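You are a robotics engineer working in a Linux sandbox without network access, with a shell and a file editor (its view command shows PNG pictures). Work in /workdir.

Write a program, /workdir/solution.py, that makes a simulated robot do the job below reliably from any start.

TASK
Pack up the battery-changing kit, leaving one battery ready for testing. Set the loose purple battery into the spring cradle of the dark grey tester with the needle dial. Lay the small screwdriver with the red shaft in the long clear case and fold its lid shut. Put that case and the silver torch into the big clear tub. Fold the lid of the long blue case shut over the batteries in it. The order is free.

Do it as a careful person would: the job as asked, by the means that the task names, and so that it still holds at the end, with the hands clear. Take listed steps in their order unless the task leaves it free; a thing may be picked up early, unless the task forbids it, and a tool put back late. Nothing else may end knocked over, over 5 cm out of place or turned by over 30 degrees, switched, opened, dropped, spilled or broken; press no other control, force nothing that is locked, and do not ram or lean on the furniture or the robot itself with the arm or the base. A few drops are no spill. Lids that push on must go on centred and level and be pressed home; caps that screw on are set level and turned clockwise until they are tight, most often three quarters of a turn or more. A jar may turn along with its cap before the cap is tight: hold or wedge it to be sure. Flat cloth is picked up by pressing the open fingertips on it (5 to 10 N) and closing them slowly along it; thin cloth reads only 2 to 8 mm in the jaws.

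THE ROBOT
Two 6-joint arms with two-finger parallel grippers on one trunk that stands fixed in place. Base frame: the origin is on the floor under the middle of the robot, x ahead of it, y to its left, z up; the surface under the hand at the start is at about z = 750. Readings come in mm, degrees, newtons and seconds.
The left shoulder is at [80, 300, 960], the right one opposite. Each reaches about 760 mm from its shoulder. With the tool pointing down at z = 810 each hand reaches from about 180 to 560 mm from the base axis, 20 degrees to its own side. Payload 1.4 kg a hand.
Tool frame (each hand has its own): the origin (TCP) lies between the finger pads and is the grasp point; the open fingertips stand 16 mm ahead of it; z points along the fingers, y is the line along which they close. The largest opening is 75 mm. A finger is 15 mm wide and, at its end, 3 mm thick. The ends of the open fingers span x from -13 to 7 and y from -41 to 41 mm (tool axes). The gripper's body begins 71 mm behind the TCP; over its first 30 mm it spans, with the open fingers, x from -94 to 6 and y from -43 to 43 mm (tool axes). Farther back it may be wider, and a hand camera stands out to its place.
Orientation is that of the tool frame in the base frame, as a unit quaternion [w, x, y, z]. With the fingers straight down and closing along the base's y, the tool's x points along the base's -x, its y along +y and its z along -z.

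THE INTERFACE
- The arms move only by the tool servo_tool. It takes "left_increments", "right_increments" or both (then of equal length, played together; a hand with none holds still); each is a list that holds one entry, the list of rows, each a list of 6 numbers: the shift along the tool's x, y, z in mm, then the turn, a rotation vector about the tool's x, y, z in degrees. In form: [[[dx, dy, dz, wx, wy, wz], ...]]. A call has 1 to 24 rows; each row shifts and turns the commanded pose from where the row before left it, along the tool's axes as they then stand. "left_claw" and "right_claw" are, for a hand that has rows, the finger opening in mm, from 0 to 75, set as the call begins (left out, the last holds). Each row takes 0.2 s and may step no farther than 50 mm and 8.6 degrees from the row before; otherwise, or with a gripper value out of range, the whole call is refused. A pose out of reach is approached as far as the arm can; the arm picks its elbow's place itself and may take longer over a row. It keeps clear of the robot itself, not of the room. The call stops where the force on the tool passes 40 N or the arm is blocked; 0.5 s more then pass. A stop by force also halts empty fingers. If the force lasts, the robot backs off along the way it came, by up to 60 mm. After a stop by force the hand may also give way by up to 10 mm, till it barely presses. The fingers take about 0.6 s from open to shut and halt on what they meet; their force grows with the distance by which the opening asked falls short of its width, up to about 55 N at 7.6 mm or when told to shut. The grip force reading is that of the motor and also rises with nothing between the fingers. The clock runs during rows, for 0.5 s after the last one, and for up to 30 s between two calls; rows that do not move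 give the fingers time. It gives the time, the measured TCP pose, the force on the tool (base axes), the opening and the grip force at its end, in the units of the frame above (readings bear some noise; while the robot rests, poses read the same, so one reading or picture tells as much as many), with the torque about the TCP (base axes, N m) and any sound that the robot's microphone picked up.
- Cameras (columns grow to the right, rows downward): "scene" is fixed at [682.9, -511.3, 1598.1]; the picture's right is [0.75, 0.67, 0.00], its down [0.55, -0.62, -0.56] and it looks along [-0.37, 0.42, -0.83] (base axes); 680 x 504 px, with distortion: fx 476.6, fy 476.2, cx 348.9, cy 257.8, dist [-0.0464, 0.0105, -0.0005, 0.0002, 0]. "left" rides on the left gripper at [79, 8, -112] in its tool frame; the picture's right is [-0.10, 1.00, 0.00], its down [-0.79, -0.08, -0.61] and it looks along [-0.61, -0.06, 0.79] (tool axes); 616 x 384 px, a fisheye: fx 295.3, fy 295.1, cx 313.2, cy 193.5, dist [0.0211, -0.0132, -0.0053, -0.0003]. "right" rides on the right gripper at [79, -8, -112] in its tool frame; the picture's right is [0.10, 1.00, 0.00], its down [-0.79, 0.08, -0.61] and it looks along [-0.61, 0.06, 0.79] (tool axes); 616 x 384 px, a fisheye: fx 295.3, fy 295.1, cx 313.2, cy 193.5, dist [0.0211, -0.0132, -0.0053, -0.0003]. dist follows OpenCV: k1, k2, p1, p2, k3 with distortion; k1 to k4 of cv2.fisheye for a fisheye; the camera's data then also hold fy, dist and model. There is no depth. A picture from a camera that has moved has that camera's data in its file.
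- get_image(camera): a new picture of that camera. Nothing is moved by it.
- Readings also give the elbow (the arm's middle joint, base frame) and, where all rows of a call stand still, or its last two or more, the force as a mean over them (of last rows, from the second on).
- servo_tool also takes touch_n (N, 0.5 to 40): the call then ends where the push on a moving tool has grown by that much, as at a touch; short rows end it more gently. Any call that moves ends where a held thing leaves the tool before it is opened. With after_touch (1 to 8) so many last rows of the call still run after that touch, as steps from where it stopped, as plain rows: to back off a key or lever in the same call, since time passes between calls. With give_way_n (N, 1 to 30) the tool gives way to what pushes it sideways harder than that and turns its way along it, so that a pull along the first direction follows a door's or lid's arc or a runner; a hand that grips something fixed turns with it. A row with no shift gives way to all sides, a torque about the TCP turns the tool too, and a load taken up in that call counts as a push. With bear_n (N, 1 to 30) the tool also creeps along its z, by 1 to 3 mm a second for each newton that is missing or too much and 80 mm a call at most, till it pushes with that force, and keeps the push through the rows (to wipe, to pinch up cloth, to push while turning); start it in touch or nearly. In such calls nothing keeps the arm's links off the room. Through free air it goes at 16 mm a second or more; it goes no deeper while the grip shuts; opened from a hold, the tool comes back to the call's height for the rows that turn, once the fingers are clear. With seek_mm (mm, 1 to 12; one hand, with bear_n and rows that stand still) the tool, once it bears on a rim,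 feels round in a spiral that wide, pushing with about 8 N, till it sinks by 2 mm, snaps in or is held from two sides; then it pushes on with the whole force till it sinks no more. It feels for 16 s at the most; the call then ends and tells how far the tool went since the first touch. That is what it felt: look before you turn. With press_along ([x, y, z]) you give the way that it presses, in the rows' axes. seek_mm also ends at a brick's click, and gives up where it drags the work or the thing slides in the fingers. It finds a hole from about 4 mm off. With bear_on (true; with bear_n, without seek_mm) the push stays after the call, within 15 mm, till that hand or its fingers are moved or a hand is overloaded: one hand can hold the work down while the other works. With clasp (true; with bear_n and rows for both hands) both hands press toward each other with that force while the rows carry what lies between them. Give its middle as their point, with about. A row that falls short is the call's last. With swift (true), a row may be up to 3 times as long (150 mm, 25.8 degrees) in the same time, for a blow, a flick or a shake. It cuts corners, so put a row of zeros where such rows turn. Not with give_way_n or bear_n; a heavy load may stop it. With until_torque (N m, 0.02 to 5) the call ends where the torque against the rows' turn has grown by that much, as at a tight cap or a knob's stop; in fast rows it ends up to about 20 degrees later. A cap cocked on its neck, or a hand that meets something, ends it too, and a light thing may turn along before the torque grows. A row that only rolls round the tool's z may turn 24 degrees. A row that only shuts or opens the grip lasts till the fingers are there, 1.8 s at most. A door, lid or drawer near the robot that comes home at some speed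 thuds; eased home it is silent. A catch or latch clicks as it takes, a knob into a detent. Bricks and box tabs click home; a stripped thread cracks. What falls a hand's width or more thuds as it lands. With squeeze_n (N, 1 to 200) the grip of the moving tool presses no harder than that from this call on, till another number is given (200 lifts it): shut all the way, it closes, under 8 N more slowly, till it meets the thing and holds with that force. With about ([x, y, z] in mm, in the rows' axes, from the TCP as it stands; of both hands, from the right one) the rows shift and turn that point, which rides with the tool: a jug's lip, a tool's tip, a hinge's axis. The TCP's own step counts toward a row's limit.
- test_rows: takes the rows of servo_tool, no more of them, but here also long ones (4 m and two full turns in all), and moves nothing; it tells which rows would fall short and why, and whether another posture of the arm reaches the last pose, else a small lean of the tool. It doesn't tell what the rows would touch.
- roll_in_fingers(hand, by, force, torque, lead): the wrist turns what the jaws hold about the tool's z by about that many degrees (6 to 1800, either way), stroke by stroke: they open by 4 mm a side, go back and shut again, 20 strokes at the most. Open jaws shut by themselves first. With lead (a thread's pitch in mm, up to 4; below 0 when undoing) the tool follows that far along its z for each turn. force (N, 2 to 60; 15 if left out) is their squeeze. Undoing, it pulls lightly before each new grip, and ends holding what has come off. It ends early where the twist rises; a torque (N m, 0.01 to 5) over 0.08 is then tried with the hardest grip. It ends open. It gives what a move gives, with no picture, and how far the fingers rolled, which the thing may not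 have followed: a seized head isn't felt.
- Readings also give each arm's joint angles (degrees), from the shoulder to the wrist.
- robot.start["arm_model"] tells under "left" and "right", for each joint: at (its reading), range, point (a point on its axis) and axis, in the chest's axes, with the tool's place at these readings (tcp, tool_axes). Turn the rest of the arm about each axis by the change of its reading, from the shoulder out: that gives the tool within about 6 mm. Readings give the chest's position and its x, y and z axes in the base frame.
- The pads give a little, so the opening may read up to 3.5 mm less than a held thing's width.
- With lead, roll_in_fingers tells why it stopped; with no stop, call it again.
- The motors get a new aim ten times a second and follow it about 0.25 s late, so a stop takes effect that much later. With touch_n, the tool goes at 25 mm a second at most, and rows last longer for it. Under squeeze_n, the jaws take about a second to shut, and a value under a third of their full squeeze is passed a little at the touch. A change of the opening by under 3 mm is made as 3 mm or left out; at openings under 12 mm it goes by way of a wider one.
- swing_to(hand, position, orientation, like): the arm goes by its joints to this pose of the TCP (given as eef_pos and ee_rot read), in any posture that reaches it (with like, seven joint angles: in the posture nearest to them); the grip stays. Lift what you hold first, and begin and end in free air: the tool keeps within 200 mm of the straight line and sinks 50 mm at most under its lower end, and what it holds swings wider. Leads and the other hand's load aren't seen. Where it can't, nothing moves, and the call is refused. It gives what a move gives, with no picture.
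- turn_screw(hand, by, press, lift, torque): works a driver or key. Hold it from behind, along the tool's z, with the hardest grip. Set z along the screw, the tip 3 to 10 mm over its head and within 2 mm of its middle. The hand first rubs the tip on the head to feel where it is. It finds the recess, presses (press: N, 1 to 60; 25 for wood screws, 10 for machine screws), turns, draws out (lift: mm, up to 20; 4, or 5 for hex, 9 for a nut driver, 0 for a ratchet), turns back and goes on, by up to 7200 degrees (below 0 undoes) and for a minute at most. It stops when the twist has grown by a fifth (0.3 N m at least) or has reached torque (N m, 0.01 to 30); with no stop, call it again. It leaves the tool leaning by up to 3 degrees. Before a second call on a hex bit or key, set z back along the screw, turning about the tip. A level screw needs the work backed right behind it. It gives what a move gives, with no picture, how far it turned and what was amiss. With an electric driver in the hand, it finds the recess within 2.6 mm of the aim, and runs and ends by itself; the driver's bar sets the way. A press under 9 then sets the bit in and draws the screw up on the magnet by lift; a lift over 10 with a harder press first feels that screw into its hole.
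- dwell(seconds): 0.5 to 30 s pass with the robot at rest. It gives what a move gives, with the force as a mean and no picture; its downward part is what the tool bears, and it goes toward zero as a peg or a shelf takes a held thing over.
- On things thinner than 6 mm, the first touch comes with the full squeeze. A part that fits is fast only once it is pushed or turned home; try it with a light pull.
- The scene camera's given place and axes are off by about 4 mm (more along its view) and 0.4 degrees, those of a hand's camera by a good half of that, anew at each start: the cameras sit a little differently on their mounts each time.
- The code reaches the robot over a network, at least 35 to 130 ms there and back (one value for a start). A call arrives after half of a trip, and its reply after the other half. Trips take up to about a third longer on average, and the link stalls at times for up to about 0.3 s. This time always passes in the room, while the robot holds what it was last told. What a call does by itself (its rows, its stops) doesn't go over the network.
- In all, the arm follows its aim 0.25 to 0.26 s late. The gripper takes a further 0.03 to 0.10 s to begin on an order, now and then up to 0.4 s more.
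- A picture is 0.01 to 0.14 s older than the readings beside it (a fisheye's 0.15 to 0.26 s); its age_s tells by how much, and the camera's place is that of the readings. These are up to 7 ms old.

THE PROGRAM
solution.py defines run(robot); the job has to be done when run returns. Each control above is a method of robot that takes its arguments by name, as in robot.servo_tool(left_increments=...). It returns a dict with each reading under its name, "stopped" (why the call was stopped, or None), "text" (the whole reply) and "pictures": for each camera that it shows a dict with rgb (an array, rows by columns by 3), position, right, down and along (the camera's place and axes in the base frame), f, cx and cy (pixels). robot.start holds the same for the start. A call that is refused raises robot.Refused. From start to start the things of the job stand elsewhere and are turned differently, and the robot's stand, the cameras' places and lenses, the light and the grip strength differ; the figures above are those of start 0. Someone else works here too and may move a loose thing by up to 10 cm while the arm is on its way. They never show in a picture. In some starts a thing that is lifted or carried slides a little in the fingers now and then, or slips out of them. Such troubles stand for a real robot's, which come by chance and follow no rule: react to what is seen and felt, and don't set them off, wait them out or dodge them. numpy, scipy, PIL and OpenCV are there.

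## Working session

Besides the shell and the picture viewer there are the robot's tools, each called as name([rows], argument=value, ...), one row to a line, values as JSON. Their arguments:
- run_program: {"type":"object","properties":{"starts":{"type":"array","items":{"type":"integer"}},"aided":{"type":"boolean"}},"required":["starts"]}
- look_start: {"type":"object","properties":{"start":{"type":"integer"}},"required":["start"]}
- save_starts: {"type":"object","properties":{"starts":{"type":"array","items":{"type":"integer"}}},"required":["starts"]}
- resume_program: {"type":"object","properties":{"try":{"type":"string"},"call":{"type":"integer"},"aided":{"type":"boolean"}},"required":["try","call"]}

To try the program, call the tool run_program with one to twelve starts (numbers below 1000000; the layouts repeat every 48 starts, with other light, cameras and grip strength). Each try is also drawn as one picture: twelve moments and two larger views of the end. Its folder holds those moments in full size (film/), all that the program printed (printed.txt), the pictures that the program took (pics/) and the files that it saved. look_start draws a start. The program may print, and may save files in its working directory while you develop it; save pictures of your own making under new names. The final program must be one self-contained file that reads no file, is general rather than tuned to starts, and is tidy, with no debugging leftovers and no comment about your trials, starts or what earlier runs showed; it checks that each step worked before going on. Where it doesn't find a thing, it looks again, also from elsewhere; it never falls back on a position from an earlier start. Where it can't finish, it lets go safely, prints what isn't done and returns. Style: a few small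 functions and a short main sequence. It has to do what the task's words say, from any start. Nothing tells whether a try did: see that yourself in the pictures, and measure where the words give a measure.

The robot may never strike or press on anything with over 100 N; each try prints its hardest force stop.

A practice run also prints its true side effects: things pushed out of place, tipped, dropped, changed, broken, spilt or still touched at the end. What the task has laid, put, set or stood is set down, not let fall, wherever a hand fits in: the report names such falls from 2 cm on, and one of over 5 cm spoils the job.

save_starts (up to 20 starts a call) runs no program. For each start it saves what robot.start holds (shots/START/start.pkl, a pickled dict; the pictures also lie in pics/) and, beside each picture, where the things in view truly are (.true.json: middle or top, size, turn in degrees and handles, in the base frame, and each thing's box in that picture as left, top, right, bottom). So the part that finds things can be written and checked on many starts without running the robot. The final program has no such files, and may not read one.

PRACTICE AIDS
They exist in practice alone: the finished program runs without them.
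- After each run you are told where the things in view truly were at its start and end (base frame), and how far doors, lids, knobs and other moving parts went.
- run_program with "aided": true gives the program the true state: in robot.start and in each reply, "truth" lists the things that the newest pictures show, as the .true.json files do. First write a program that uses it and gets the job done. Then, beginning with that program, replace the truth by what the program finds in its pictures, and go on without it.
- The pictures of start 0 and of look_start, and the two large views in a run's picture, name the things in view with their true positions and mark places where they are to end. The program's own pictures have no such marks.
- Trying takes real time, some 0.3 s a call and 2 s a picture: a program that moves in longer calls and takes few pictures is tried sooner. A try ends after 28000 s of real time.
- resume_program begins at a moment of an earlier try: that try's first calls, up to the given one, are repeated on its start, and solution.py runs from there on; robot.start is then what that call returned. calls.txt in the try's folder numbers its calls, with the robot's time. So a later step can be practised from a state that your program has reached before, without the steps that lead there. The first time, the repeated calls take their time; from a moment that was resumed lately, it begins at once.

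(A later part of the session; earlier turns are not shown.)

```bash
cd /workdir && ls && ls src && wc -l src/*.py && cat build.py
```

```text
ba.py
bat.pkl
bl.sh
boxcal.py
build.py
ctx.sh
d1.txt
d2.txt
dev.py
e1.py
e10.py
e11.py
e12.py
e13.py
e14.py
e15.py
e16.py
e17.py
e2.py
e3.py
e4.py
e5.py
e6.py
e7.py
e8.py
e9.py
ed.py
ex1.py
ex10.py
ex2.py
ex3.py
ex4.py
ex5.py
ex6.py
ex7.py
ex8.py
ex9.py
ex_base.py
exp.py
f86_battery.txt
f86_blue_case.txt
f86_clear_case.txt
f86_screwdriver.txt
f86_tester.txt
fake.py
fit2.py
fitk.py
geo.py
kin.py
lg.sh
m132.py
mont.py
o.txt
o1.txt
o2.txt
o82_base.txt
o_before.txt
orth.py
p005_0.pkl
p005_12.pkl
p005_7.pkl
p006.pkl
p1.py
par.sh
pics
reba.py
runs
seed.txt
shapefit.py
shots
solution.py
src
src_v1
src_v2
src_v3
src_v4
src_v5
src_v6
src_v7
src_v8
src_v9
start0
sum82.py
t1.py
t10.py
t11.py
t12.py
t13.py
t14.py
t15.py
t16.py
t17.py
t18.py
t19.py
t2.py
t20.py
t21.py
t22.py
t3.py
t30.py
t31.py
t32.py
t33.py
t34.py
t35.py
t36.py
t37.py
t38.py
t39.py
t4.py
t40.py
t41.py
t42.py
t43.py
t44.py
t45.py
t46.py
t47.py
t48.py
t5.py
t50.py
t51.py
t52.py
t53.py
t54.py
t55.py
t56.py
t57.py
t58.py
t59.py
t6.py
t60.py
t61.py
t62.py
t63.py
t64.py
t65.py
t66.py
t67.py
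t68.py
t69.py
t7.py
t70.py
t71.py
t72.py
t73.py
t74.py
t75.py
t76.py
t77.py
t78.py
t79.py
t8.py
t80.py
t81.py
t82.py
t83.py
t84.py
t85.py
t86.py
t87.py
t9.py
torch.pkl
tr.py
tubfit.pkl
tubfit2.pkl
v
v117.png
var1.py
var2.py
a_geometry.py
b_chain.py
c_views.py
d_room.py
e_things.py
f_finding.py
g_arm.py
h_bench.py
i_carry.py
j_steps.py
k_main.py
z_dev.py
   95 src/a_geometry.py
  114 src/b_chain.py
  226 src/c_views.py
  157 src/d_room.py
   93 src/e_things.py
  154 src/f_finding.py
  167 src/g_arm.py
  173 src/h_bench.py
  254 src/i_carry.py
  355 src/j_steps.py
   39 src/k_main.py
  129 src/z_dev.py
 1956 total
import glob,sys
parts=[open(f).read().strip('\n') for f in sorted(glob.glob('/workdir/src/[a-y]_*.py'))]
s='\n\n\n'.join(parts)+'\n'
if sys.argv[1:]!=['final']:
    s+='\n\nDEV = %s\n'%(sys.argv[1] if sys.argv[1:] else '{}')+open('/workdir/src/z_dev.py').read()
    for f in sys.argv[2:]: s+='\n'+open(f).read()
open('/workdir/solution.py','w').write(s); compile(s,'solution.py','exec'); print(s.count('\n'),'lines')
```

```bash
cd /workdir && cat src/j_steps.py
```

```text
# ---------------------------------------------------------------- the steps of the job

CASE_FLOOR, TUB_FLOOR, CRADLE_FLOOR = TABLE + 4, TABLE + 7, TABLE + 10
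PLATE, SEAT = 25, 17        # in the tester's frame: the x of the plus contact and the z of a seated battery's axis
TILT = 18                   # of the battery as its plus end goes in
ASTRIDE = Grasp((0,), 7, 21, 9, 9, 9, (0, 10, 19, 27, 35, 43))      # the fingertips on the battery's shoulders


def either_end(pose):
    return [pose, pose @ turn(180 * Z)]


def stow(bench, thing, holder, half_size, choose_spots):
    """Lays a thing into a holder of the given half length and width, unless it lies there already."""
    def inside():
        return np.all(abs(apply(inv(holder.pose), thing.points())[:, :2]) < half_size)

    bench.locate(holder, thing)
    if not inside():
        spots = choose_spots(bench)
        put_down(bench, take_up(bench, thing, spots), spots, holder)
    if not inside():
        raise Trouble(f"the {thing.name} does not lie in the {holder.name}")
    holder.contents.append(thing)


def screwdriver_spots(bench):
    poses = [(cost, pose) for cost, y in ((0, -8), (0.7, -14)) for pose in either_end(bench.clear_case.pose @ shift([0, y, 4]))]
    return Spots(poses, CASE_FLOOR, bench.room(bench.screwdriver))


def stow_screwdriver(bench):
    stow(bench, bench.screwdriver, bench.clear_case, (106, 34), screwdriver_spots)
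    bench.things.remove(bench.screwdriver)


class Stroke(NamedTuple):
    """A route to behind an open lid, and the poses that lead from there down onto the shut lid."""
    cost: float
    arm: Arm
    route: Route
    arc: np.ndarray


def plan_stroke(bench, case, size):
    _, width, height = size
    tips = np.array([apply(case.pose @ hinge(width, height, angle), [0, 13 - width / 2, height + 10])
                     for angle in np.linspace(120, 0, 13)])
    hand, room, others = hand_shape(0), bench.room(), bench.room(case)

    def rate(option, budget):
        arm, yaw, lean = option
        bearing = heading(tips[6] - arm.chain.points[0])
        arc = np.array([shift(tip) for tip in tips - tips[6]]) @ leaning(arm.chain, tips[6], bearing + yaw, lean) @ shift(-15 * Z)
        cost = max(arm.chain.reach(pose)[1] for pose in arc[4::4]) + others.crowding(arc, hand).max()
        route = route_to(arm.chain, arc[0], hand, room, budget - cost) if cost < budget else None
        return route and Stroke(cost + route.cost, arm, route, arc)

    return cheapest([((lean / 15) ** 2 + abs(yaw) / 100, (arm, yaw, lean)) for arm in bench.arms
                     for yaw in both_ways((0, 35, 70, 100)) for lean in (0, 10, 20, 30, 40)], rate, BUDGET)


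def shut_lid(bench, case, size, shut):
    bench.locate(case)
    stroke = plan_stroke(bench, case, size)
    if not stroke:
        raise Trouble(f"neither hand can get behind the lid of the {case.name}")
    arm = stroke.arm
    arc = approach(bench, arm, case, stroke.route, close_look=False, claw=0) @ inv(stroke.arc[0]) @ stroke.arc
    arm.slide(arc[0], pace=12)
    arm.way_out = [raised(arc[-1], hand_shape(0), FREE_AIR)]
    arm.follow(arc[1:])
    latched = "click" in arm.reply["text"] or any(
        arm.press(shift(-4 * Z) @ arc[-1], -force * Z) < 1 or "click" in arm.reply["text"] for force in (4, 8, 12))
    arm.way_out = [shift(30 * Z) @ arc[-1], stroke.route.top]
    arm.withdraw(rest=2)
    arm.set_jaws(75)
    views = [bench.look(arm), bench.overlook()]
    case.kind = max(case.kind, shut, key=lambda kind: fit_outline(kind, case.pose, views).agreement)
    case.known = case.find(views[:1])
    if case.kind is not shut or not latched:
        raise Trouble(f"the lid of the {case.name} is not shut")


def shut_clear_case(bench):
    shut_lid(bench, bench.clear_case, CLEAR_SIZE, CLEAR_SHUT)


def shut_blue_case(bench):
    shut_lid(bench, bench.blue_case, BLUE_SIZE, BLUE_SHUT)


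RIM = Grasp((0,), 108, 0, 14, 40, 40, (0, 6, 12))


def drag_tub(bench, move):
    """Slides the tub over the table by its rim."""
    tub, rim = bench.tub, Thing("tub", TUB, 0, RIM)
    put_back(bench)
    side = min((tub.pose @ turn(angle * Z) for angle in range(0, 360, 90)), key=lambda side: side[0, 1])
    plan = plan_pick(bench, rim, side @ shift([0, 109, 0]) @ turn(-10 * X), bench.room())
    arm, goal = plan.arm, approach(bench, plan.arm, tub, plan.route, close_look=False, claw=RIM.opening)
    arm.slide(goal, pace=8)
    arm.settle(goal)
    arm.set_jaws(0, squeeze_n=15)
    arm.way_out = [shift(move) @ pose for pose in arm.way_out]
    try:
        arm.slide(shift(move) @ goal, pace=6, rest=2)
    finally:
        arm.set_jaws(RIM.opening)
        tub.move_to(arm.pose @ inv(goal) @ tub.pose, dragged=True)
        tub.lay(tub.pose, TABLE)
        tub.known = False
    bench.locate(tub)


def reach_tub(bench, plan):
    """Gives the outcome of plan(); if there is none, first slides the tub nearer, or else out of the way."""
    tub, here, outcome = bench.tub, bench.tub.pose, plan()
    room, shape = bench.room(tub, *tub.contents), balls(tub.kind.bulk, 4)
    arm = min(bench.arms, key=lambda arm: norm(arm.chain.points[0] - here[:3, 3]))
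    for length, angle in itertools.product((30, 55, 80, 105), (0, 25, -25, 50, -50, 180, 120, -120)):
        move = apply(turn(angle * Z), length * arm.inward(here))
        if not outcome and room.clearance(between(here, shift(move) @ here, 15), shape).min() > 0:
            tub.move_to(shift(0.8 * move) @ here)
            helps = plan()
            tub.move_to(here)
            if helps:
                drag_tub(bench, move)
                outcome = plan()
                break
    if not outcome:
        raise Trouble("neither hand reaches into the tub")
    return outcome


def return_tub(bench):
    if norm(bench.tub.drift) > 35:
        drag_tub(bench, -bench.tub.drift)


def case_spots(bench, side):
    poses = [(cost, pose) for cost, y in ((0, -12), (1.5, -24)) for pose in either_end(bench.tub.pose @ turn(side * Z) @ shift([0, y, 7]))]
    return Spots(poses, TUB_FLOOR, bench.room(bench.clear_case))


def side_of(tub, pose):
    """The turn of the tub's frame in which a thing with the given pose lies along x and toward -y."""
    lengthwise = 90 * round(heading((inv(tub.pose) @ pose)[:3, 0]) / 90)
    return min((lengthwise, lengthwise + 180), key=lambda side: apply(inv(tub.pose @ turn(side * Z)), pose[:3, 3])[1])


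def torch_spots(bench, case_pose):
    """Places on the tub's floor beside a case that has the given pose."""
    case, tub, side = bench.clear_case, bench.tub, side_of(bench.tub, case_pose)
    poses = [(abs(x) / 30, pose) for x in (-14, 0, 14) for y in (44, 54, 64)
             for pose in either_end(tub.pose @ turn(side * Z) @ shift([x, y, 7]))]
    others = [thing.points() for thing in bench.things if thing not in (case, bench.torch) and thing.known]
    return Spots(poses, TUB_FLOOR, Room(others + [apply(case_pose, case.kind.bulk)]))


class Side(NamedTuple):
    cost: float
    angle: float


def choose_case_spots(bench):
    """The case's places on that side of the tub which also leaves a good way in for the torch."""
    def rate(side, budget):
        spots = case_spots(bench, side)
        first = plan_carry(bench, bench.clear_case, spots, budget)
        second = first and plan_carry(bench, bench.torch, torch_spots(bench, spots.poses[0][1]), budget - first.cost)
        return second and Side(first.cost + second.cost, side)

    if bench.torch in bench.tub.contents:
        side = side_of(bench.tub, bench.torch.pose) + 180
        reach_tub(bench, lambda: can_carry(bench, bench.clear_case, case_spots(bench, side)))
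    else:
        bench.locate(bench.torch)
        side = reach_tub(bench, lambda: cheapest([(0, 90), (0, 270), (3, 0), (3, 180)], rate, 1.4 * BUDGET)).angle
    return case_spots(bench, side)


def choose_torch_spots(bench):
    reach_tub(bench, lambda: can_carry(bench, bench.torch, torch_spots(bench, bench.clear_case.pose)))
    return torch_spots(bench, bench.clear_case.pose)


def stow_case(bench):
    stow(bench, bench.clear_case, bench.tub, (125, 125), choose_case_spots)


def stow_torch(bench):
    stow(bench, bench.torch, bench.tub, (125, 125), choose_torch_spots)


def in_cradle(tester, x, z, tilt, y=0.0):
    """The battery's pose with the middle of its plus end at x, y and z and its minus end raised by tilt."""
    return tester.pose @ shift([x, y, z]) @ turn(tilt * Y) @ shift([-25, 0, -7])


def off_seat(bench):
    """How far the battery's minus and plus ends are from their seats, along the tester's axes."""
    ends = apply(inv(bench.tester.pose) @ bench.battery.pose, [[-25, 0, 7], [25, 0, 7]])
    return ends - [[PLATE - 50, 0, SEAT], [PLATE, 0, SEAT]]


def between_contacts(bench):
    return np.all(abs(off_seat(bench)) < [[4, 6, 13], [4, 6, 10]])


def past_spring(bench):
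    return between_contacts(bench) and off_seat(bench)[0, 2] < 8


def on_cradle(bench):
    return np.all(abs(off_seat(bench)) < 18) and not any(arm.held is bench.battery for arm in bench.arms)


def rises_freely(bench, arm, move):
    """Lifts the hand a little out of the cradle and tells whether the tester stayed; if not, goes back down."""
    start, before = arm.pose, bench.look(arm)
    arm.slide(shift(move) @ start, pace=3, rest=5)
    if not came_along(apply(bench.tester.pose, block((-50, -22, 20), (50, 18, 20), 1)), before, bench.look(arm)):
        return True
    arm.slide(start, pace=3, rest=5)
    return False


def slip_out(bench, arm):
    """Lets go of the battery and draws the fingers out gently, as one of them may stick between it and a rail."""
    if arm.held:
        let_go(arm, CRADLE_FLOOR + 2)
    elif arm.gap > bench.battery.grasp.width - 3:       # the battery has forced its way between the fingertips
        arm.set_jaws(bench.battery.grasp.release)
    arm.send(6 * [arm.aim])
    fingers = arm.pose[:3, 2]
    for steep in (0.5, 0, 1.5, 0):
        if rises_freely(bench, arm, 18 * unit(steep * Z - fingers)):
            break
    arm.way_out[0] = shift(15 * unit(Z - fingers)) @ arm.pose
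    arm.withdraw()


def meet_plate(bench, arm, grip):
    """Slides the battery along the cradle till it nudges the plate; gives the grip, corrected if it has slid in the fingers."""
    tester = bench.tester
    for lift in (2, 3.5, 3.5, 2, 2):
        before = tester.pose
        arm.slide(in_cradle(tester, PLATE + 2, SEAT + lift, TILT) @ grip, pace=3, rest=2)
        bench.confirm(tester, [bench.look(arm)])
        touched = apply(inv(before), tester.pose[:3, 3])[0] > 0.8
        beyond = apply(inv(tester.pose) @ arm.pose @ inv(grip), [25, 0, 7])[0] - PLATE
        if touched and abs(beyond) < 2:
            return grip
        if touched or beyond > 1:
            grip = shift(beyond * X) @ grip
    raise Trouble("the battery does not get to the plate")


def insert_battery(bench):
    """Sets the battery's plus end against the cradle's plate and levels it, which pushes the spring back."""
    battery, tester = bench.battery, bench.tester
    if norm(tester.drift) > 38:
        raise Trouble("another try would push the tester out of its place")
    entry = PLATE - 6, SEAT + 3, TILT
    spots = Spots([(0, in_cradle(tester, *entry))], CRADLE_FLOOR, bench.room(battery),
                  in_cradle(tester, PLATE + 6, SEAT + 2, 3), ((0, 42), (2, 36)), station=-6)
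    arm = take_up(bench, battery, spots)
    goal = bring(bench, arm, spots, tester)
    grip = inv(in_cradle(tester, *entry)) @ goal
    arm.slide(shift(7 * Z) @ goal, pace=8)
    arm.settle(shift(7 * Z) @ goal)
    arm.slide(goal, pace=3)
    arm.settle(goal, tolerance=2, tries=2)
    grip = meet_plate(bench, arm, grip)
    push = apply(tester.pose, [0.15, 0.15 * np.sign(goal[:3, 2] @ tester.pose[:3, 1]), -1]) - tester.pose[:3, 3]
    levelling = [in_cradle(tester, PLATE + 1, SEAT, tilt) @ grip for tilt in (TILT, TILT, 16, 14, 12, 10, 8, 7)]
    arm.follow(levelling, forces=[force * push for force in (1, 2, 3, 4, 5, 6, 6, 6)], rest=2)
    for _ in range(4):
        if arm.pose[2, 3] > levelling[-1][2, 3] - 1.5:
            arm.send(3 * [arm.aim + arm.chain.strain(arm.motors, 2 * push)])
    slip_out(bench, arm)


def free_battery(bench):
    """Lays a battery that lies askew in the cradle back on the table, unless the spring has hold of it."""
    battery = bench.battery
    plan = plan_pick(bench, battery, battery.pose, bench.room(battery))
    pick(bench, battery, plan)
    if rises_freely(bench, plan.arm, 16 * Z):
        put_back(bench)
    else:
        slip_out(bench, plan.arm)


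def plan_press(bench):
    """The best arm and route to bring the fingertips astride the battery in its seat."""
    seat = in_cradle(bench.tester, PLATE, SEAT, 0)
    return plan_pick(bench, Thing("cradle", BATTERY, 0, ASTRIDE), seat, bench.room(bench.battery))


def inspect_cradle(bench):
    """Finds the battery in pictures from two sides, which tell its height too."""
    tester, battery, plan, views = bench.tester, bench.battery, plan_press(bench), []
    arm, top = plan.arm, plan.route.top
    bench.use(arm)
    for distance in (130, 0):
        arm.swing(arm.chain.motors_for(shift(distance * arm.inward(top)) @ top)[0], claw=75)
        views.append(bench.look(arm))
    tester.known, battery.known = tester.find(views), battery.find(views, freedoms=LOOSE)
    if not (tester.known and battery.known):
        raise Trouble("the battery is not to be seen in the tester")
    if between_contacts(bench):
        at_plate = shift(-off_seat(bench)[1, 0] * tester.pose[:3, 0]) @ battery.pose
        battery.pose = fit_outline(BATTERY, at_plate, views, LOOSE[1:], (5, 3, 3, 3)).pose


def press_battery(bench):
    """Presses the battery down with the fingertips astride it, nearer to its higher end; tells whether it felt seated."""
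    plan, tester = plan_press(bench), bench.tester
    arm = plan.arm
    minus, plus = off_seat(bench)
    _, y, z = (minus + plus) / 2
    goal = approach(bench, arm, tester, plan.route, claw=ASTRIDE.opening)
    along, across = tester.pose[:3, 0], tester.pose[:3, 1]
    goal = shift(np.clip(1.5 * (plus[2] - minus[2]), -10, 10) * along + np.clip(y, -1.5, 1.5) * across) @ goal
    fingers = unit(goal[:3, 2] - along * (along @ goal[:3, 2]))
    astride = shift((y - np.clip(y, -1.5, 1.5)) * across + z * Z) @ goal
    arm.slide(shift(-10 * fingers) @ astride, pace=8)
    arm.settle(shift(-10 * fingers) @ astride)
    arm.slide(astride, pace=4)
    above = arm.press(goal, 8 * unit(fingers / 2 - Z))
    arm.relax()
    slip_out(bench, arm)
    return -8 < above < 0


def load_battery(bench):
    battery, tester = bench.battery, bench.tester
    bench.locate(tester, battery)
    if on_cradle(bench) and not past_spring(bench):
        free_battery(bench)
    if not on_cradle(bench):
        insert_battery(bench)
    allowed = 1.0
    for _ in range(4):
        inspect_cradle(bench)
        heights = off_seat(bench)[:, 2]
        if not past_spring(bench):
            break
        if heights.mean() < allowed and heights.max() < allowed + 2.2:
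            return
        allowed += 1.7 if press_battery(bench) else 0.4     # the pictures alone hardly tell the last millimetres
    raise Trouble("the battery does not sit in the cradle")
```

```bash
cd /workdir && cat src/i_carry.py && cat src/k_main.py && cat src/z_dev.py
```

```text
# ---------------------------------------------------------------- planning to pick and place

BUDGET = 45
VIA_TABLE = Route(9)        # stands for laying a thing down somewhere else first


class Plan(NamedTuple):
    """A hold is the pose, in the tool's frame, of the line along which a thing is gripped."""
    cost: float
    arm: Arm
    hold: np.ndarray
    route: Route


class Detour(NamedTuple):
    cost: float
    plan: Plan
    pose: np.ndarray


class Spots(NamedTuple):
    """Where a thing may be laid: (cost, pose) pairs, the height of the floor there, and the room round it.

    sequel is a pose that the thing is to be brought to from there, rolls are the (cost, angle)
    pairs by which the hand has to lean sideways, and it has to grip behind the station.
    """
    poses: list
    floor: float
    room: Room
    sequel: np.ndarray = None
    rolls: tuple = ()
    station: float = np.inf


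def both_ways(values):
    return np.unique([sign * value for value in values for sign in (1, -1)])


def holds(grasp):
    """The ways to hold a thing, as (cost, hold) pairs."""
    for x, flip, pitch in itertools.product(grasp.stations, (0, 180), both_ways((0, 11, 22, 32, 42))):
        hold = shift(grasp.depth * Z) @ inv(shift(x * X) @ turn(pitch * Y) @ turn(flip * Z) @ DOWN)
        covered = apply(inv(hold), [[5, 0, 16], [6, 0, 0], [-5, 0, 16], [-20, 0, 1]])[:, 0]
        if not grasp.keep_off or min(covered * np.sign(x)) > grasp.keep_off:
            yield abs(abs(x) - abs(grasp.stations[0])) / 20 + (pitch / 20) ** 2, hold


def tools_at(thing, poses, hold, rolls):
    """The tool's poses with the held thing at each of the poses and the hand leaning sideways by each roll."""
    leans = np.array([shift(thing.grasp.height * Z) @ turn(roll * X) @ inv(hold) for roll in rolls])
    return (np.array(poses)[:, None] @ leans).reshape(-1, 4, 4)


def pick_route(arm, thing, pose, hold, room, budget):
    rolls = both_ways(thing.grasp.rolls)
    wanted = tools_at(thing, [pose], hold, rolls)
    goals = raised(wanted, hand_shape(thing.grasp.width + 2), pose[2, 3] + 1)
    shallow = (goals - wanted)[:, 2, 3] / abs(apply(inv(hold), [[5, 0, 16], [-5, 0, 16]])[:, 2].min())
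    costs = np.where(shallow < 0.65, 5 * (rolls / rolls.max()) ** 2 + 12 * shallow ** 2, np.inf)
    return best_route(arm.chain, costs, goals, hand_shape(thing.grasp.opening), room, budget)


def place_route(arm, thing, hold, spots, budget):
    if apply(inv(hold), thing.grasp.depth * Z)[0] > spots.station:
        return None
    hand, load = hand_shape(thing.grasp.release), thing.as_load(hold)
    ease, most = (25, 43) if max(thing.grasp.rolls) > 15 else (13, 27)
    leans = spots.rolls or [((roll / ease) ** 2, roll) for roll in (0, 10, 19, 27, 35, 43) if roll <= most]
    roll_costs, rolls = zip(*{(cost, sign * roll) for cost, roll in leans for sign in (1, -1)})
    costs, poses = zip(*spots.poses)
    costs = np.add.outer(costs, roll_costs).ravel()
    goals = raised(tools_at(thing, poses, hold, rolls), np.vstack([hand, load]), spots.floor)
    if spots.sequel is not None:
        ends = tools_at(thing, [spots.sequel], hold, rolls)
        costs = costs + np.where(arm.chain.may_reach(shift(-8 * arm.inward(ends[0])) @ ends),
                                 spots.room.crowding(ends, hand[hand[:, 2] < -5]), np.inf)
    brushing = load + 0.1 * (load.mean(0) - load)
    return best_route(arm.chain, costs, goals, np.vstack([hand, brushing]), spots.room, budget, balls(load[:, :3], 2))


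def plan_carry(bench, thing, spots, budget=BUDGET, detour=VIA_TABLE):
    """The best arm, hold and way to pick a thing up so that it can be laid on one of the spots."""
    room = bench.room(thing)

    def rate(option, budget):
        arm, hold = option
        pick = pick_route(arm, thing, thing.pose, hold, room, budget) or detour
        place = pick and place_route(arm, thing, hold, spots, budget - pick.cost)
        return place and Plan(pick.cost + place.cost, arm, hold, pick)

    return cheapest([(cost, (arm, hold)) for arm in bench.arms for cost, hold in holds(thing.grasp)], rate, budget)


def plan_pick(bench, thing, pose, room):
    """The best arm, hold and way to get the jaws round a thing at a pose."""
    def rate(option, budget):
        route = pick_route(option[0], thing, pose, option[1], room, budget)
        return route and Plan(route.cost, *option, route)

    plan = cheapest([(2 * cost, (arm, hold)) for arm in bench.arms for cost, hold in holds(thing.grasp)], rate, 2 * BUDGET)
    if not plan:
        raise Trouble(f"neither hand reaches the {thing.name}")
    return plan


def table_spots(bench, thing, arm, hold):
    """For each way that a thing may point, the nearest free places on the table where an arm can have it with a hold."""
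    room, (edge, _), shape, spots = bench.room(thing), bench.area[0], balls(thing.kind.bulk[::7], 10), []
    for yaw in range(0, 360, 20):
        poses = np.array([flat_pose(*where) for where in lattice(edge + np.arange(60, 400, 40), np.arange(-400, 410, 40), [yaw])])
        costs = room.crowding(poses, shape) + [norm(difference(pose, thing.pose) / [150, 150, 150, 90, 90, 90]) for pose in poses]
        costs[~arm.chain.may_reach(shift(-25 * arm.inward(thing.pose)) @ tools_at(thing, poses, hold, [0]))] = np.inf
        spots += [(costs[i], poses[i]) for i in np.argsort(costs)[:8]]
    return Spots(spots, TABLE, room)


def plan_detour(bench, thing, plan):
    """A plan to lay a thing where the plan's arm can take it with the plan's hold, and that spot."""
    spots = table_spots(bench, thing, plan.arm, plan.hold)

    def rate(pose, budget):
        pick = pick_route(plan.arm, thing, pose, plan.hold, spots.room, budget)
        first = pick and plan_carry(bench, thing, spots._replace(poses=[(0, pose)]), budget - pick.cost, None)
        return first and Detour(first.cost + pick.cost, first, pose)

    return cheapest(spots.poses, rate, BUDGET)


def can_carry(bench, thing, spots):
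    plan = plan_carry(bench, thing, spots)
    return plan and (plan.route.goal is not None or plan_detour(bench, thing, plan))


# ---------------------------------------------------------------- picking and placing

SQUEEZE = 30
FOLDED = 143        # the elbow's angle from which the arm is too stiff to rest a fingertip on the table


def approach(bench, arm, thing, route, close_look=True, claw=None):
    """Goes down a route till just short of its goal, looking at the thing that it leads to; gives the corrected goal."""
    bench.use(arm)
    arm.swing(arm.chain.motors_for(route.top)[0], claw=None if arm.held else 75)
    arm.anchor()
    views = [bench.look(arm), bench.overlook()]
    bench.mind_others(views, thing, arm.held)
    change = bench.confirm(thing, views) if thing else np.eye(4)
    if claw is not None:
        arm.set_jaws(claw)
    arm.way_out = [route.top]
    arm.chain.tried.append(route.goal)
    arm.slide(change @ route.near, rest=2)
    if thing and close_look:
        change = bench.confirm(thing, [bench.look(arm), bench.overlook()]) @ change
    arm.way_out = [change @ route.near, route.top]
    arm.settle(change @ route.near, tolerance=2)
    return change @ route.goal


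def pick(bench, thing, plan):
    arm, grasp = plan.arm, thing.grasp
    goal = approach(bench, arm, thing, plan.route, claw=grasp.opening)
    if arm.motors[2] > FOLDED:
        goal = raised(goal, hand_shape(grasp.opening), thing.pose[2, 3] + 2.5)
    arm.slide(goal, pace=8)
    if arm.settle(goal) > 5:
        raise Trouble(f"the jaws do not get round the {thing.name}")
    if lowest(goal, hand_shape(grasp.opening)) < thing.pose[2, 3]:
        arm.press(shift(-2 * Z) @ goal, -2 * Z)     # the lower fingertip has to follow the table to get under the thing
    else:
        arm.relax()
    arm.send([arm.aim], claw=0, squeeze_n=SQUEEZE)
    if not grasp.width - 5 < arm.gap < grasp.width + 3:
        arm.set_jaws(grasp.opening)
        thing.known = False
        raise Trouble(f"the jaws missed the {thing.name}")
    line = inv(arm.pose) @ thing.pose @ shift(grasp.height * Z)
    along, across = unit(line[:3, 0] * [1, 0, 1]), np.sign(line[1, 1]) * Y
    centred = line[:3, 3] - line[:3, 1] * line[1, 3] / line[1, 1]
    arm.take(thing, frame([along, across, np.cross(along, across)], centred))
    arm.way_out = [shift(20 * Z) @ arm.pose] + arm.way_out[1:]


def let_go(arm, base):
    """Opens the jaws as far as there is room for them, and notes where the thing now lies."""
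    thing, line = arm.held, arm.pose @ arm.hold
    arm.take(None)
    thing.lay(line, base)
    arm.set_jaws(thing.grasp.release)
    if arm.gap < thing.grasp.release - 2:
        arm.set_jaws(arm.gap)


def lower(arm, goal):
    """Tells whether the load got to its floor; if it has tipped in the fingers, a light grip lets it swing back level."""
    arm.follow(between(arm.pose, goal, 8))
    if arm.settle(goal, tolerance=2, tries=2) > 5:
        arm.set_jaws(0, squeeze_n=6)
        if arm.settle(goal, tolerance=3) > 12:
            arm.set_jaws(0, squeeze_n=SQUEEZE)
            return False
    return True


def bring(bench, arm, spots, target):
    """Carries the load till just short of one of the spots, and gives the tool's pose there."""
    route = place_route(arm, arm.held, arm.hold, spots, np.inf)
    if not route:
        raise Trouble(f"there is no way to lay the {arm.held.name} down as it is held")
    return approach(bench, arm, target, route)


def put_down(bench, arm, spots, target=None):
    thing = arm.held
    if not lower(arm, bring(bench, arm, spots, target)):
        for other in target.contents if target else []:
            other.known = False
        raise Trouble(f"something is in the way of the {thing.name}")
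    let_go(arm, spots.floor)
    arm.withdraw(rest=2)
    view = bench.look(arm)
    thing.known = (thing.find_in_place([view]) or (thing is bench.torch and gleams(view, thing.pose))
                   or thing.find([view], margin=-0.15))
    if not thing.known:
        raise Trouble(f"the {thing.name} is not to be seen where it was laid")


def put_back(bench):
    """Lays whatever is in a hand back on the table."""
    for arm in bench.arms:
        if arm.held:
            spots = table_spots(bench, arm.held, arm, arm.hold)
            spots.poses.append((0, flat_pose(*arm.held.pose[:2, 3], heading(arm.held.pose[:3, 0]))))
            put_down(bench, arm, spots)


def take_up(bench, thing, spots):
    """Gets a thing into a hand that can lay it on one of the spots, and gives that hand's arm."""
    for arm in bench.arms:
        if arm.held is thing and place_route(arm, thing, arm.hold, spots, np.inf):
            return arm
    put_back(bench)
    bench.locate(thing)
    plan = plan_carry(bench, thing, spots)
    if plan and plan.route.goal is None:
        detour = plan_detour(bench, thing, plan)
        if detour:
            pick(bench, thing, detour.plan)
            put_down(bench, detour.plan.arm, Spots([(0, detour.pose)], TABLE, bench.room(thing)))
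        plan = plan_carry(bench, thing, spots, detour=None)
    if not plan:
        raise Trouble(f"neither hand can take the {thing.name} to its place")
    pick(bench, thing, plan)
    return plan.arm
# ---------------------------------------------------------------- the job

JOB = {     # each step with its words and the step that it has to wait for
    Bench.survey: ("find the things", None),
    shut_blue_case: ("shut the blue case", Bench.survey),
    stow_screwdriver: ("lay the screwdriver in the clear case", Bench.survey),
    shut_clear_case: ("shut the clear case", stow_screwdriver),
    load_battery: ("set the battery into the tester", Bench.survey),
    stow_case: ("put the clear case into the tub", shut_clear_case),
    stow_torch: ("put the torch into the tub", Bench.survey),
    return_tub: ("push the tub back to its place", Bench.survey),
}


def attempt(bench, step, tries=4):
    """Takes a step, beginning it anew after trouble, at last with empty hands; tells whether it got done."""
    for failures in range(tries):
        try:
            if failures > 1:
                put_back(bench)
            step(bench)
            return True
        except Exception as trouble:
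            print(f"{step.__name__}: {trouble}")
    return False


def run(robot):
    bench, done = Bench(robot), {None}
    for step in 2 * list(JOB):
        if step not in done and JOB[step][1] in done:
            if attempt(bench, step):
                done.add(step)
            else:
                attempt(bench, put_back)
    attempt(bench, Bench.stand_clear)
    for step in JOB:
        if step not in done:
            print("Not done:", JOB[step][0])
# ---- dev hooks
import pickle, time, traceback, os
np.set_printoptions(precision=1, suppress=True, linewidth=220)
LOG, SHOTS, CALLS = open("log.txt", "w"), [], [0]
_print = print
def say(*a): _print(*a, file=LOG, flush=True)
def print(*a): _print(*a); say("!!", *a)
def short(p): return "(%.1f %.1f %.1f)" % tuple(p[:3, 3])
class Spy:
    def __init__(s, robot): s.r, s.start, s.Refused, s.truth, s.t = robot, robot.start, robot.Refused, None, 0
    def __getattr__(s, n):
        def f(**k):
            r = getattr(s.r, n)(**k); CALLS[0] += 1; s.truth = r.get("truth", s.truth); s.t = r.get("t", s.t); return r
        return f
def wrap(owner, name, after):
    d = owner if isinstance(owner, dict) else None
    old = d[name] if d is not None else getattr(owner, name)
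    def new(*a, **k):
        t = time.process_time(); r = old(*a, **k); after(r, time.process_time() - t, *a, **k); return r
    new.__name__ = name
    if d is not None: d[name] = new
    else: setattr(owner, name, new)
def watch(truth):
    return ["%s %s" % (t["name"][:9], "%s y%s ft%s" % (t["centre"], t["yaw"], t["foot_top_z"]) if "foot_top_z" in t else t["now"] if "now" in t else "%s y%s" % (t.get("top"), t.get("yaw")))
            for t in truth or [] if t["name"] in DEV.get("watch", [])]
LAST = {}
def changes(truth):
    out = []
    for i, t in enumerate(truth or []):
        if t["name"] == "new battery" or "duster" in t["name"]: continue
        now = (t["now"],) if "now" in t else (*t.get("centre", t.get("top")), t.get("yaw", 0))
        key = t["name"], "now" in t, "centre" in t
        if key == ("clear case", False, False): continue
        if key in LAST and np.abs(np.subtract(now, LAST[key])).max() > (0.25 if "now" in t else 1.1):
            out.append("%s>%s%s" % (t["name"].replace("doubtful ", "").replace("small ", "").replace("clear plastic ", "").replace("clear case", "case").replace(" cradle", "")[:12], ",".join("%g" % a for a in now), "/%g" % np.ptp(t["foot_top_z"]) if "foot_top_z" in t else ""))
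        elif key in LAST: continue
        LAST[key] = now
    return out
TRUE = {"screwdriver": ("small screwdriver", 7), "torch": ("torch", 22), "battery": ("doubtful battery", 7), "clear case": ("clear case", 9.5)}
def in_hand(s, truth):
    if not s.held: return []
    name, z = TRUE[s.held.name]
    t = [t for t in truth or [] if t["name"] == name and "centre" in t]
    if not t: return []
    mine = s.pose @ s.hold @ shift((z - s.held.grasp.height) * Z); t = t[0]
    return ["inhand %s yaw %.0f span %.0f/%.0f" % (apply(inv(mine), t["centre"]), (t["yaw"] - heading(mine[:3, 0]) + 90) % 180 - 90, np.ptp(t["foot_top_z"]), np.ptp(apply(mine, s.held.kind.bulk)[:, 2]))]
_note = Arm.note
def note(s, reply):
    _note(s, reply)
    if hasattr(s, "aim"):
        extra = [l for l in reply["text"].splitlines() if not l.startswith(("left_", "right_", "t:", "chest", "truth")) and l.strip() and "joints allow" not in l]
        extra += changes(reply.get("truth")) + in_hand(s, reply.get("truth"))
        p = s.pose
        say("  #%d t%.1f %s" % (CALLS[0], reply["t"], s.side[0]), short(p), "z", p[:3, 2] * 100, "F", np.array(reply[s.side + "_contact_force"]), "gap", s.gap, reply[s.side + "_gripper_force"], " | ".join(extra)[:300])
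Arm.note = note
wrap(Arm, "press", lambda r, t, s, goal, force: say("   pressed", force, difference(s.pose, goal)))
wrap(Arm, "settle", lambda r, t, s, goal, **k: say("   settled", difference(s.pose, goal), "lag", (s.aim - s.motors).round(2)))
def _shot(v, t, b, arm=None):
    SHOTS.append(dict(view=v, call=CALLS[0], side=arm and arm.side, truth=b.robot.truth, gap=arm and arm.gap, held=arm and arm.held and arm.held.name, hold=arm and arm.hold,
                      things={x.name: x.pose for x in b.things}))
    for old in SHOTS[:-1]: freeze(old, keep=True)
def freeze(d, keep=False):
    v = d.get("view")
    if v is not None:
        d.update(lens=v.lens, pose=v.pose, links=v.links, own=v.own_error, errors=v.chain and v.chain.errors.copy())
        if not keep or v.grain is not None or len(SHOTS) > 12: d.pop("view")
wrap(Bench, "picture", _shot)
wrap(Bench, "overlook", lambda v, t, b: say("   scene %d" % (len(SHOTS) - 1)))
wrap(Bench, "look", lambda v, t, b, arm=None: say("   look %d (#%d) own" % (len(SHOTS) - 1, CALLS[0]), v.own_error.round(2).tolist(), "matches", sum(len(m) for k, m in b.calibration.matches.items() if v in k), "%.1fs" % t, *changes(b.robot.truth)))
wrap(globals(), "search", lambda r, t, kind, views, area, base, hints=(), freedoms=None: say("   search", [n for n, k in globals().items() if k is kind][:1], short(r.pose), "yaw %.1f agree %.2f" % (heading(r.pose[:3, 0]), r.agreement), "moved", difference(r.pose, hints[0])[[0, 1, 5]] if len(hints) else "", "%.1fs" % t))
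def _true_off(b):
    T={t["name"]:t for t in b.robot.truth or []}
    if "doubtful battery" not in T or "tester cradle" not in T: return ""
    c=T["tester cradle"]; t=T["doubtful battery"]
    return "TRUE %s yaw %g span %g" % (apply(inv(flat_pose(*c["top"][:2],c["yaw"])),t["centre"])-[0,0,17], t["yaw"]-c["yaw"], np.ptp(t["foot_top_z"]))
wrap(globals(), "inspect_cradle", lambda r, t, b: say("   OFF", *off_seat(b), _true_off(b), "drift", b.tester.drift))
wrap(globals(), "meet_plate", lambda r, t, b, *a: say("   PLATE grip", short(inv(r)), "was", short(inv(a[1])), _true_off(b)))
wrap(globals(), "let_go", lambda r, t, arm, base: base > TABLE + 9 and say("   LET GO", _true_off(arm)))
wrap(globals(), "rises_freely", lambda r, t, *a: say("   FREE", r))
def _route(r): return "NONE" if not r else "cost %.1f" % r.cost + ("" if r.goal is None else " goal " + short(r.goal) + " x %s z %s" % (r.goal[:3, 0] * 100, r.goal[:3, 2] * 100))
_approach = approach
def approach(bench, arm, thing, route, *a, **k):
    say(" approach", arm.side, thing and thing.name, "holding", arm.held and arm.held.name, _route(route)); return _approach(bench, arm, thing, route, *a, **k)
def save_state(bench, name):
    robot = bench.robot; C = bench.calibration
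    ix = {v: i for i, v in enumerate(C.views)}
    state = dict(call=CALLS[0], chains=[vars(a.chain) for a in bench.arms],
                 arms=[dict(aim=a.aim, way_out=a.way_out, held=a.held and a.held.name, hold=a.hold) for a in bench.arms],
                 views=[(v.lens, v.chain and C.chains.index(v.chain), v.links, v.own_error, v.pose, np.packbits(v.clear > 0)) for v in C.views], n=len(C.survey),
                 matches={(ix[a], ix[b]): m for (a, b), m in C.matches.items()}, area=bench.area, drift={t.name: t.drift for t in bench.things}, contents=[t.name for t in bench.tub.contents], at_work=bench.at_work and bench.at_work.side,
                 things={t.name: (t.pose, t.known, [n for n, k in globals().items() if k is t.kind][0]) for t in bench.things})
    while os.path.exists("state_%s.pkl" % name): name += "_"
    pickle.dump(state, open("state_%s.pkl" % name, "wb")); say("== state", name, "at call", CALLS[0])
def load_state(robot, path):
    st = pickle.load(open(path, "rb")); CALLS[0] = st["call"]
    bench = Bench.__new__(Bench); _init = Chain.__init__
    chains = dict(zip(("left", "right"), st["chains"]))
    Chain.__init__ = lambda s, start, side: vars(s).update({"tried": [], **chains[side]})
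    bench.__init__(robot); Chain.__init__ = _init
    bench.things = [t for t in bench.things if t.name in st["things"]]
    for t in bench.things: t.pose, t.known, k = st["things"][t.name]; t.kind = globals()[k]; t.known = bool(t.known)
    for a, d in zip(bench.arms, st["arms"]):
        a.aim, a.way_out = d["aim"], d["way_out"]; a.take(next((t for t in bench.things if t.name == d["held"]), None), d["hold"])
    C = bench.calibration = Calibration.__new__(Calibration); C.chains = [a.chain for a in bench.arms]; C.views = []
    for lens, c, links, own, pose, clear in st["views"]:
        v = View(lens); v.chain, v.links, v.own_error, v.pose = None if c is None else C.chains[c], links, own, pose
        v.clear = np.uint8(np.unpackbits(clear)[:v.red.size].reshape(v.red.shape)); map_grain(v); C.views.append(v)
    C.survey = C.views[:st["n"]]; C.matches = {(C.views[i], C.views[j]): m for (i, j), m in st["matches"].items()}
    for t in bench.things: t.drift = st.get("drift", {}).get(t.name, t.drift)
    bench.tub.contents = [t for t in bench.things if t.name in st.get("contents", [])]
    bench.area = st["area"]; bench.at_work = next((a for a in bench.arms if a.side == st["at_work"]), None)
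    return bench
_attempt = attempt
def attempt(bench, step, *a, **k):
    if DEV.get("states") and bench.calibration: save_state(bench, step.__name__)
    say("==", step.__name__, "t", bench.robot.t, "call", CALLS[0]); return _attempt(bench, step, *a, **k)
_run = run
def run(robot):
    robot = Spy(robot)
    try:
        if DEV.get("steps"):
            if DEV.get("resume"): bench = load_state(robot, DEV["resume"])
            else: bench = Bench(robot); bench.survey()
            for name in DEV["steps"]: attempt(bench, globals()[name], DEV.get("tries", 2))
        else: _run(robot)
    except Exception: print(traceback.format_exc())
    finally:
        for d in SHOTS: freeze(d)
        pickle.dump((robot.start, SHOTS), open("shots.pkl", "wb")); say("end t", robot.t, "cpu", time.process_time(), "MB", __import__("resource").getrusage(0).ru_maxrss // 1024)
```

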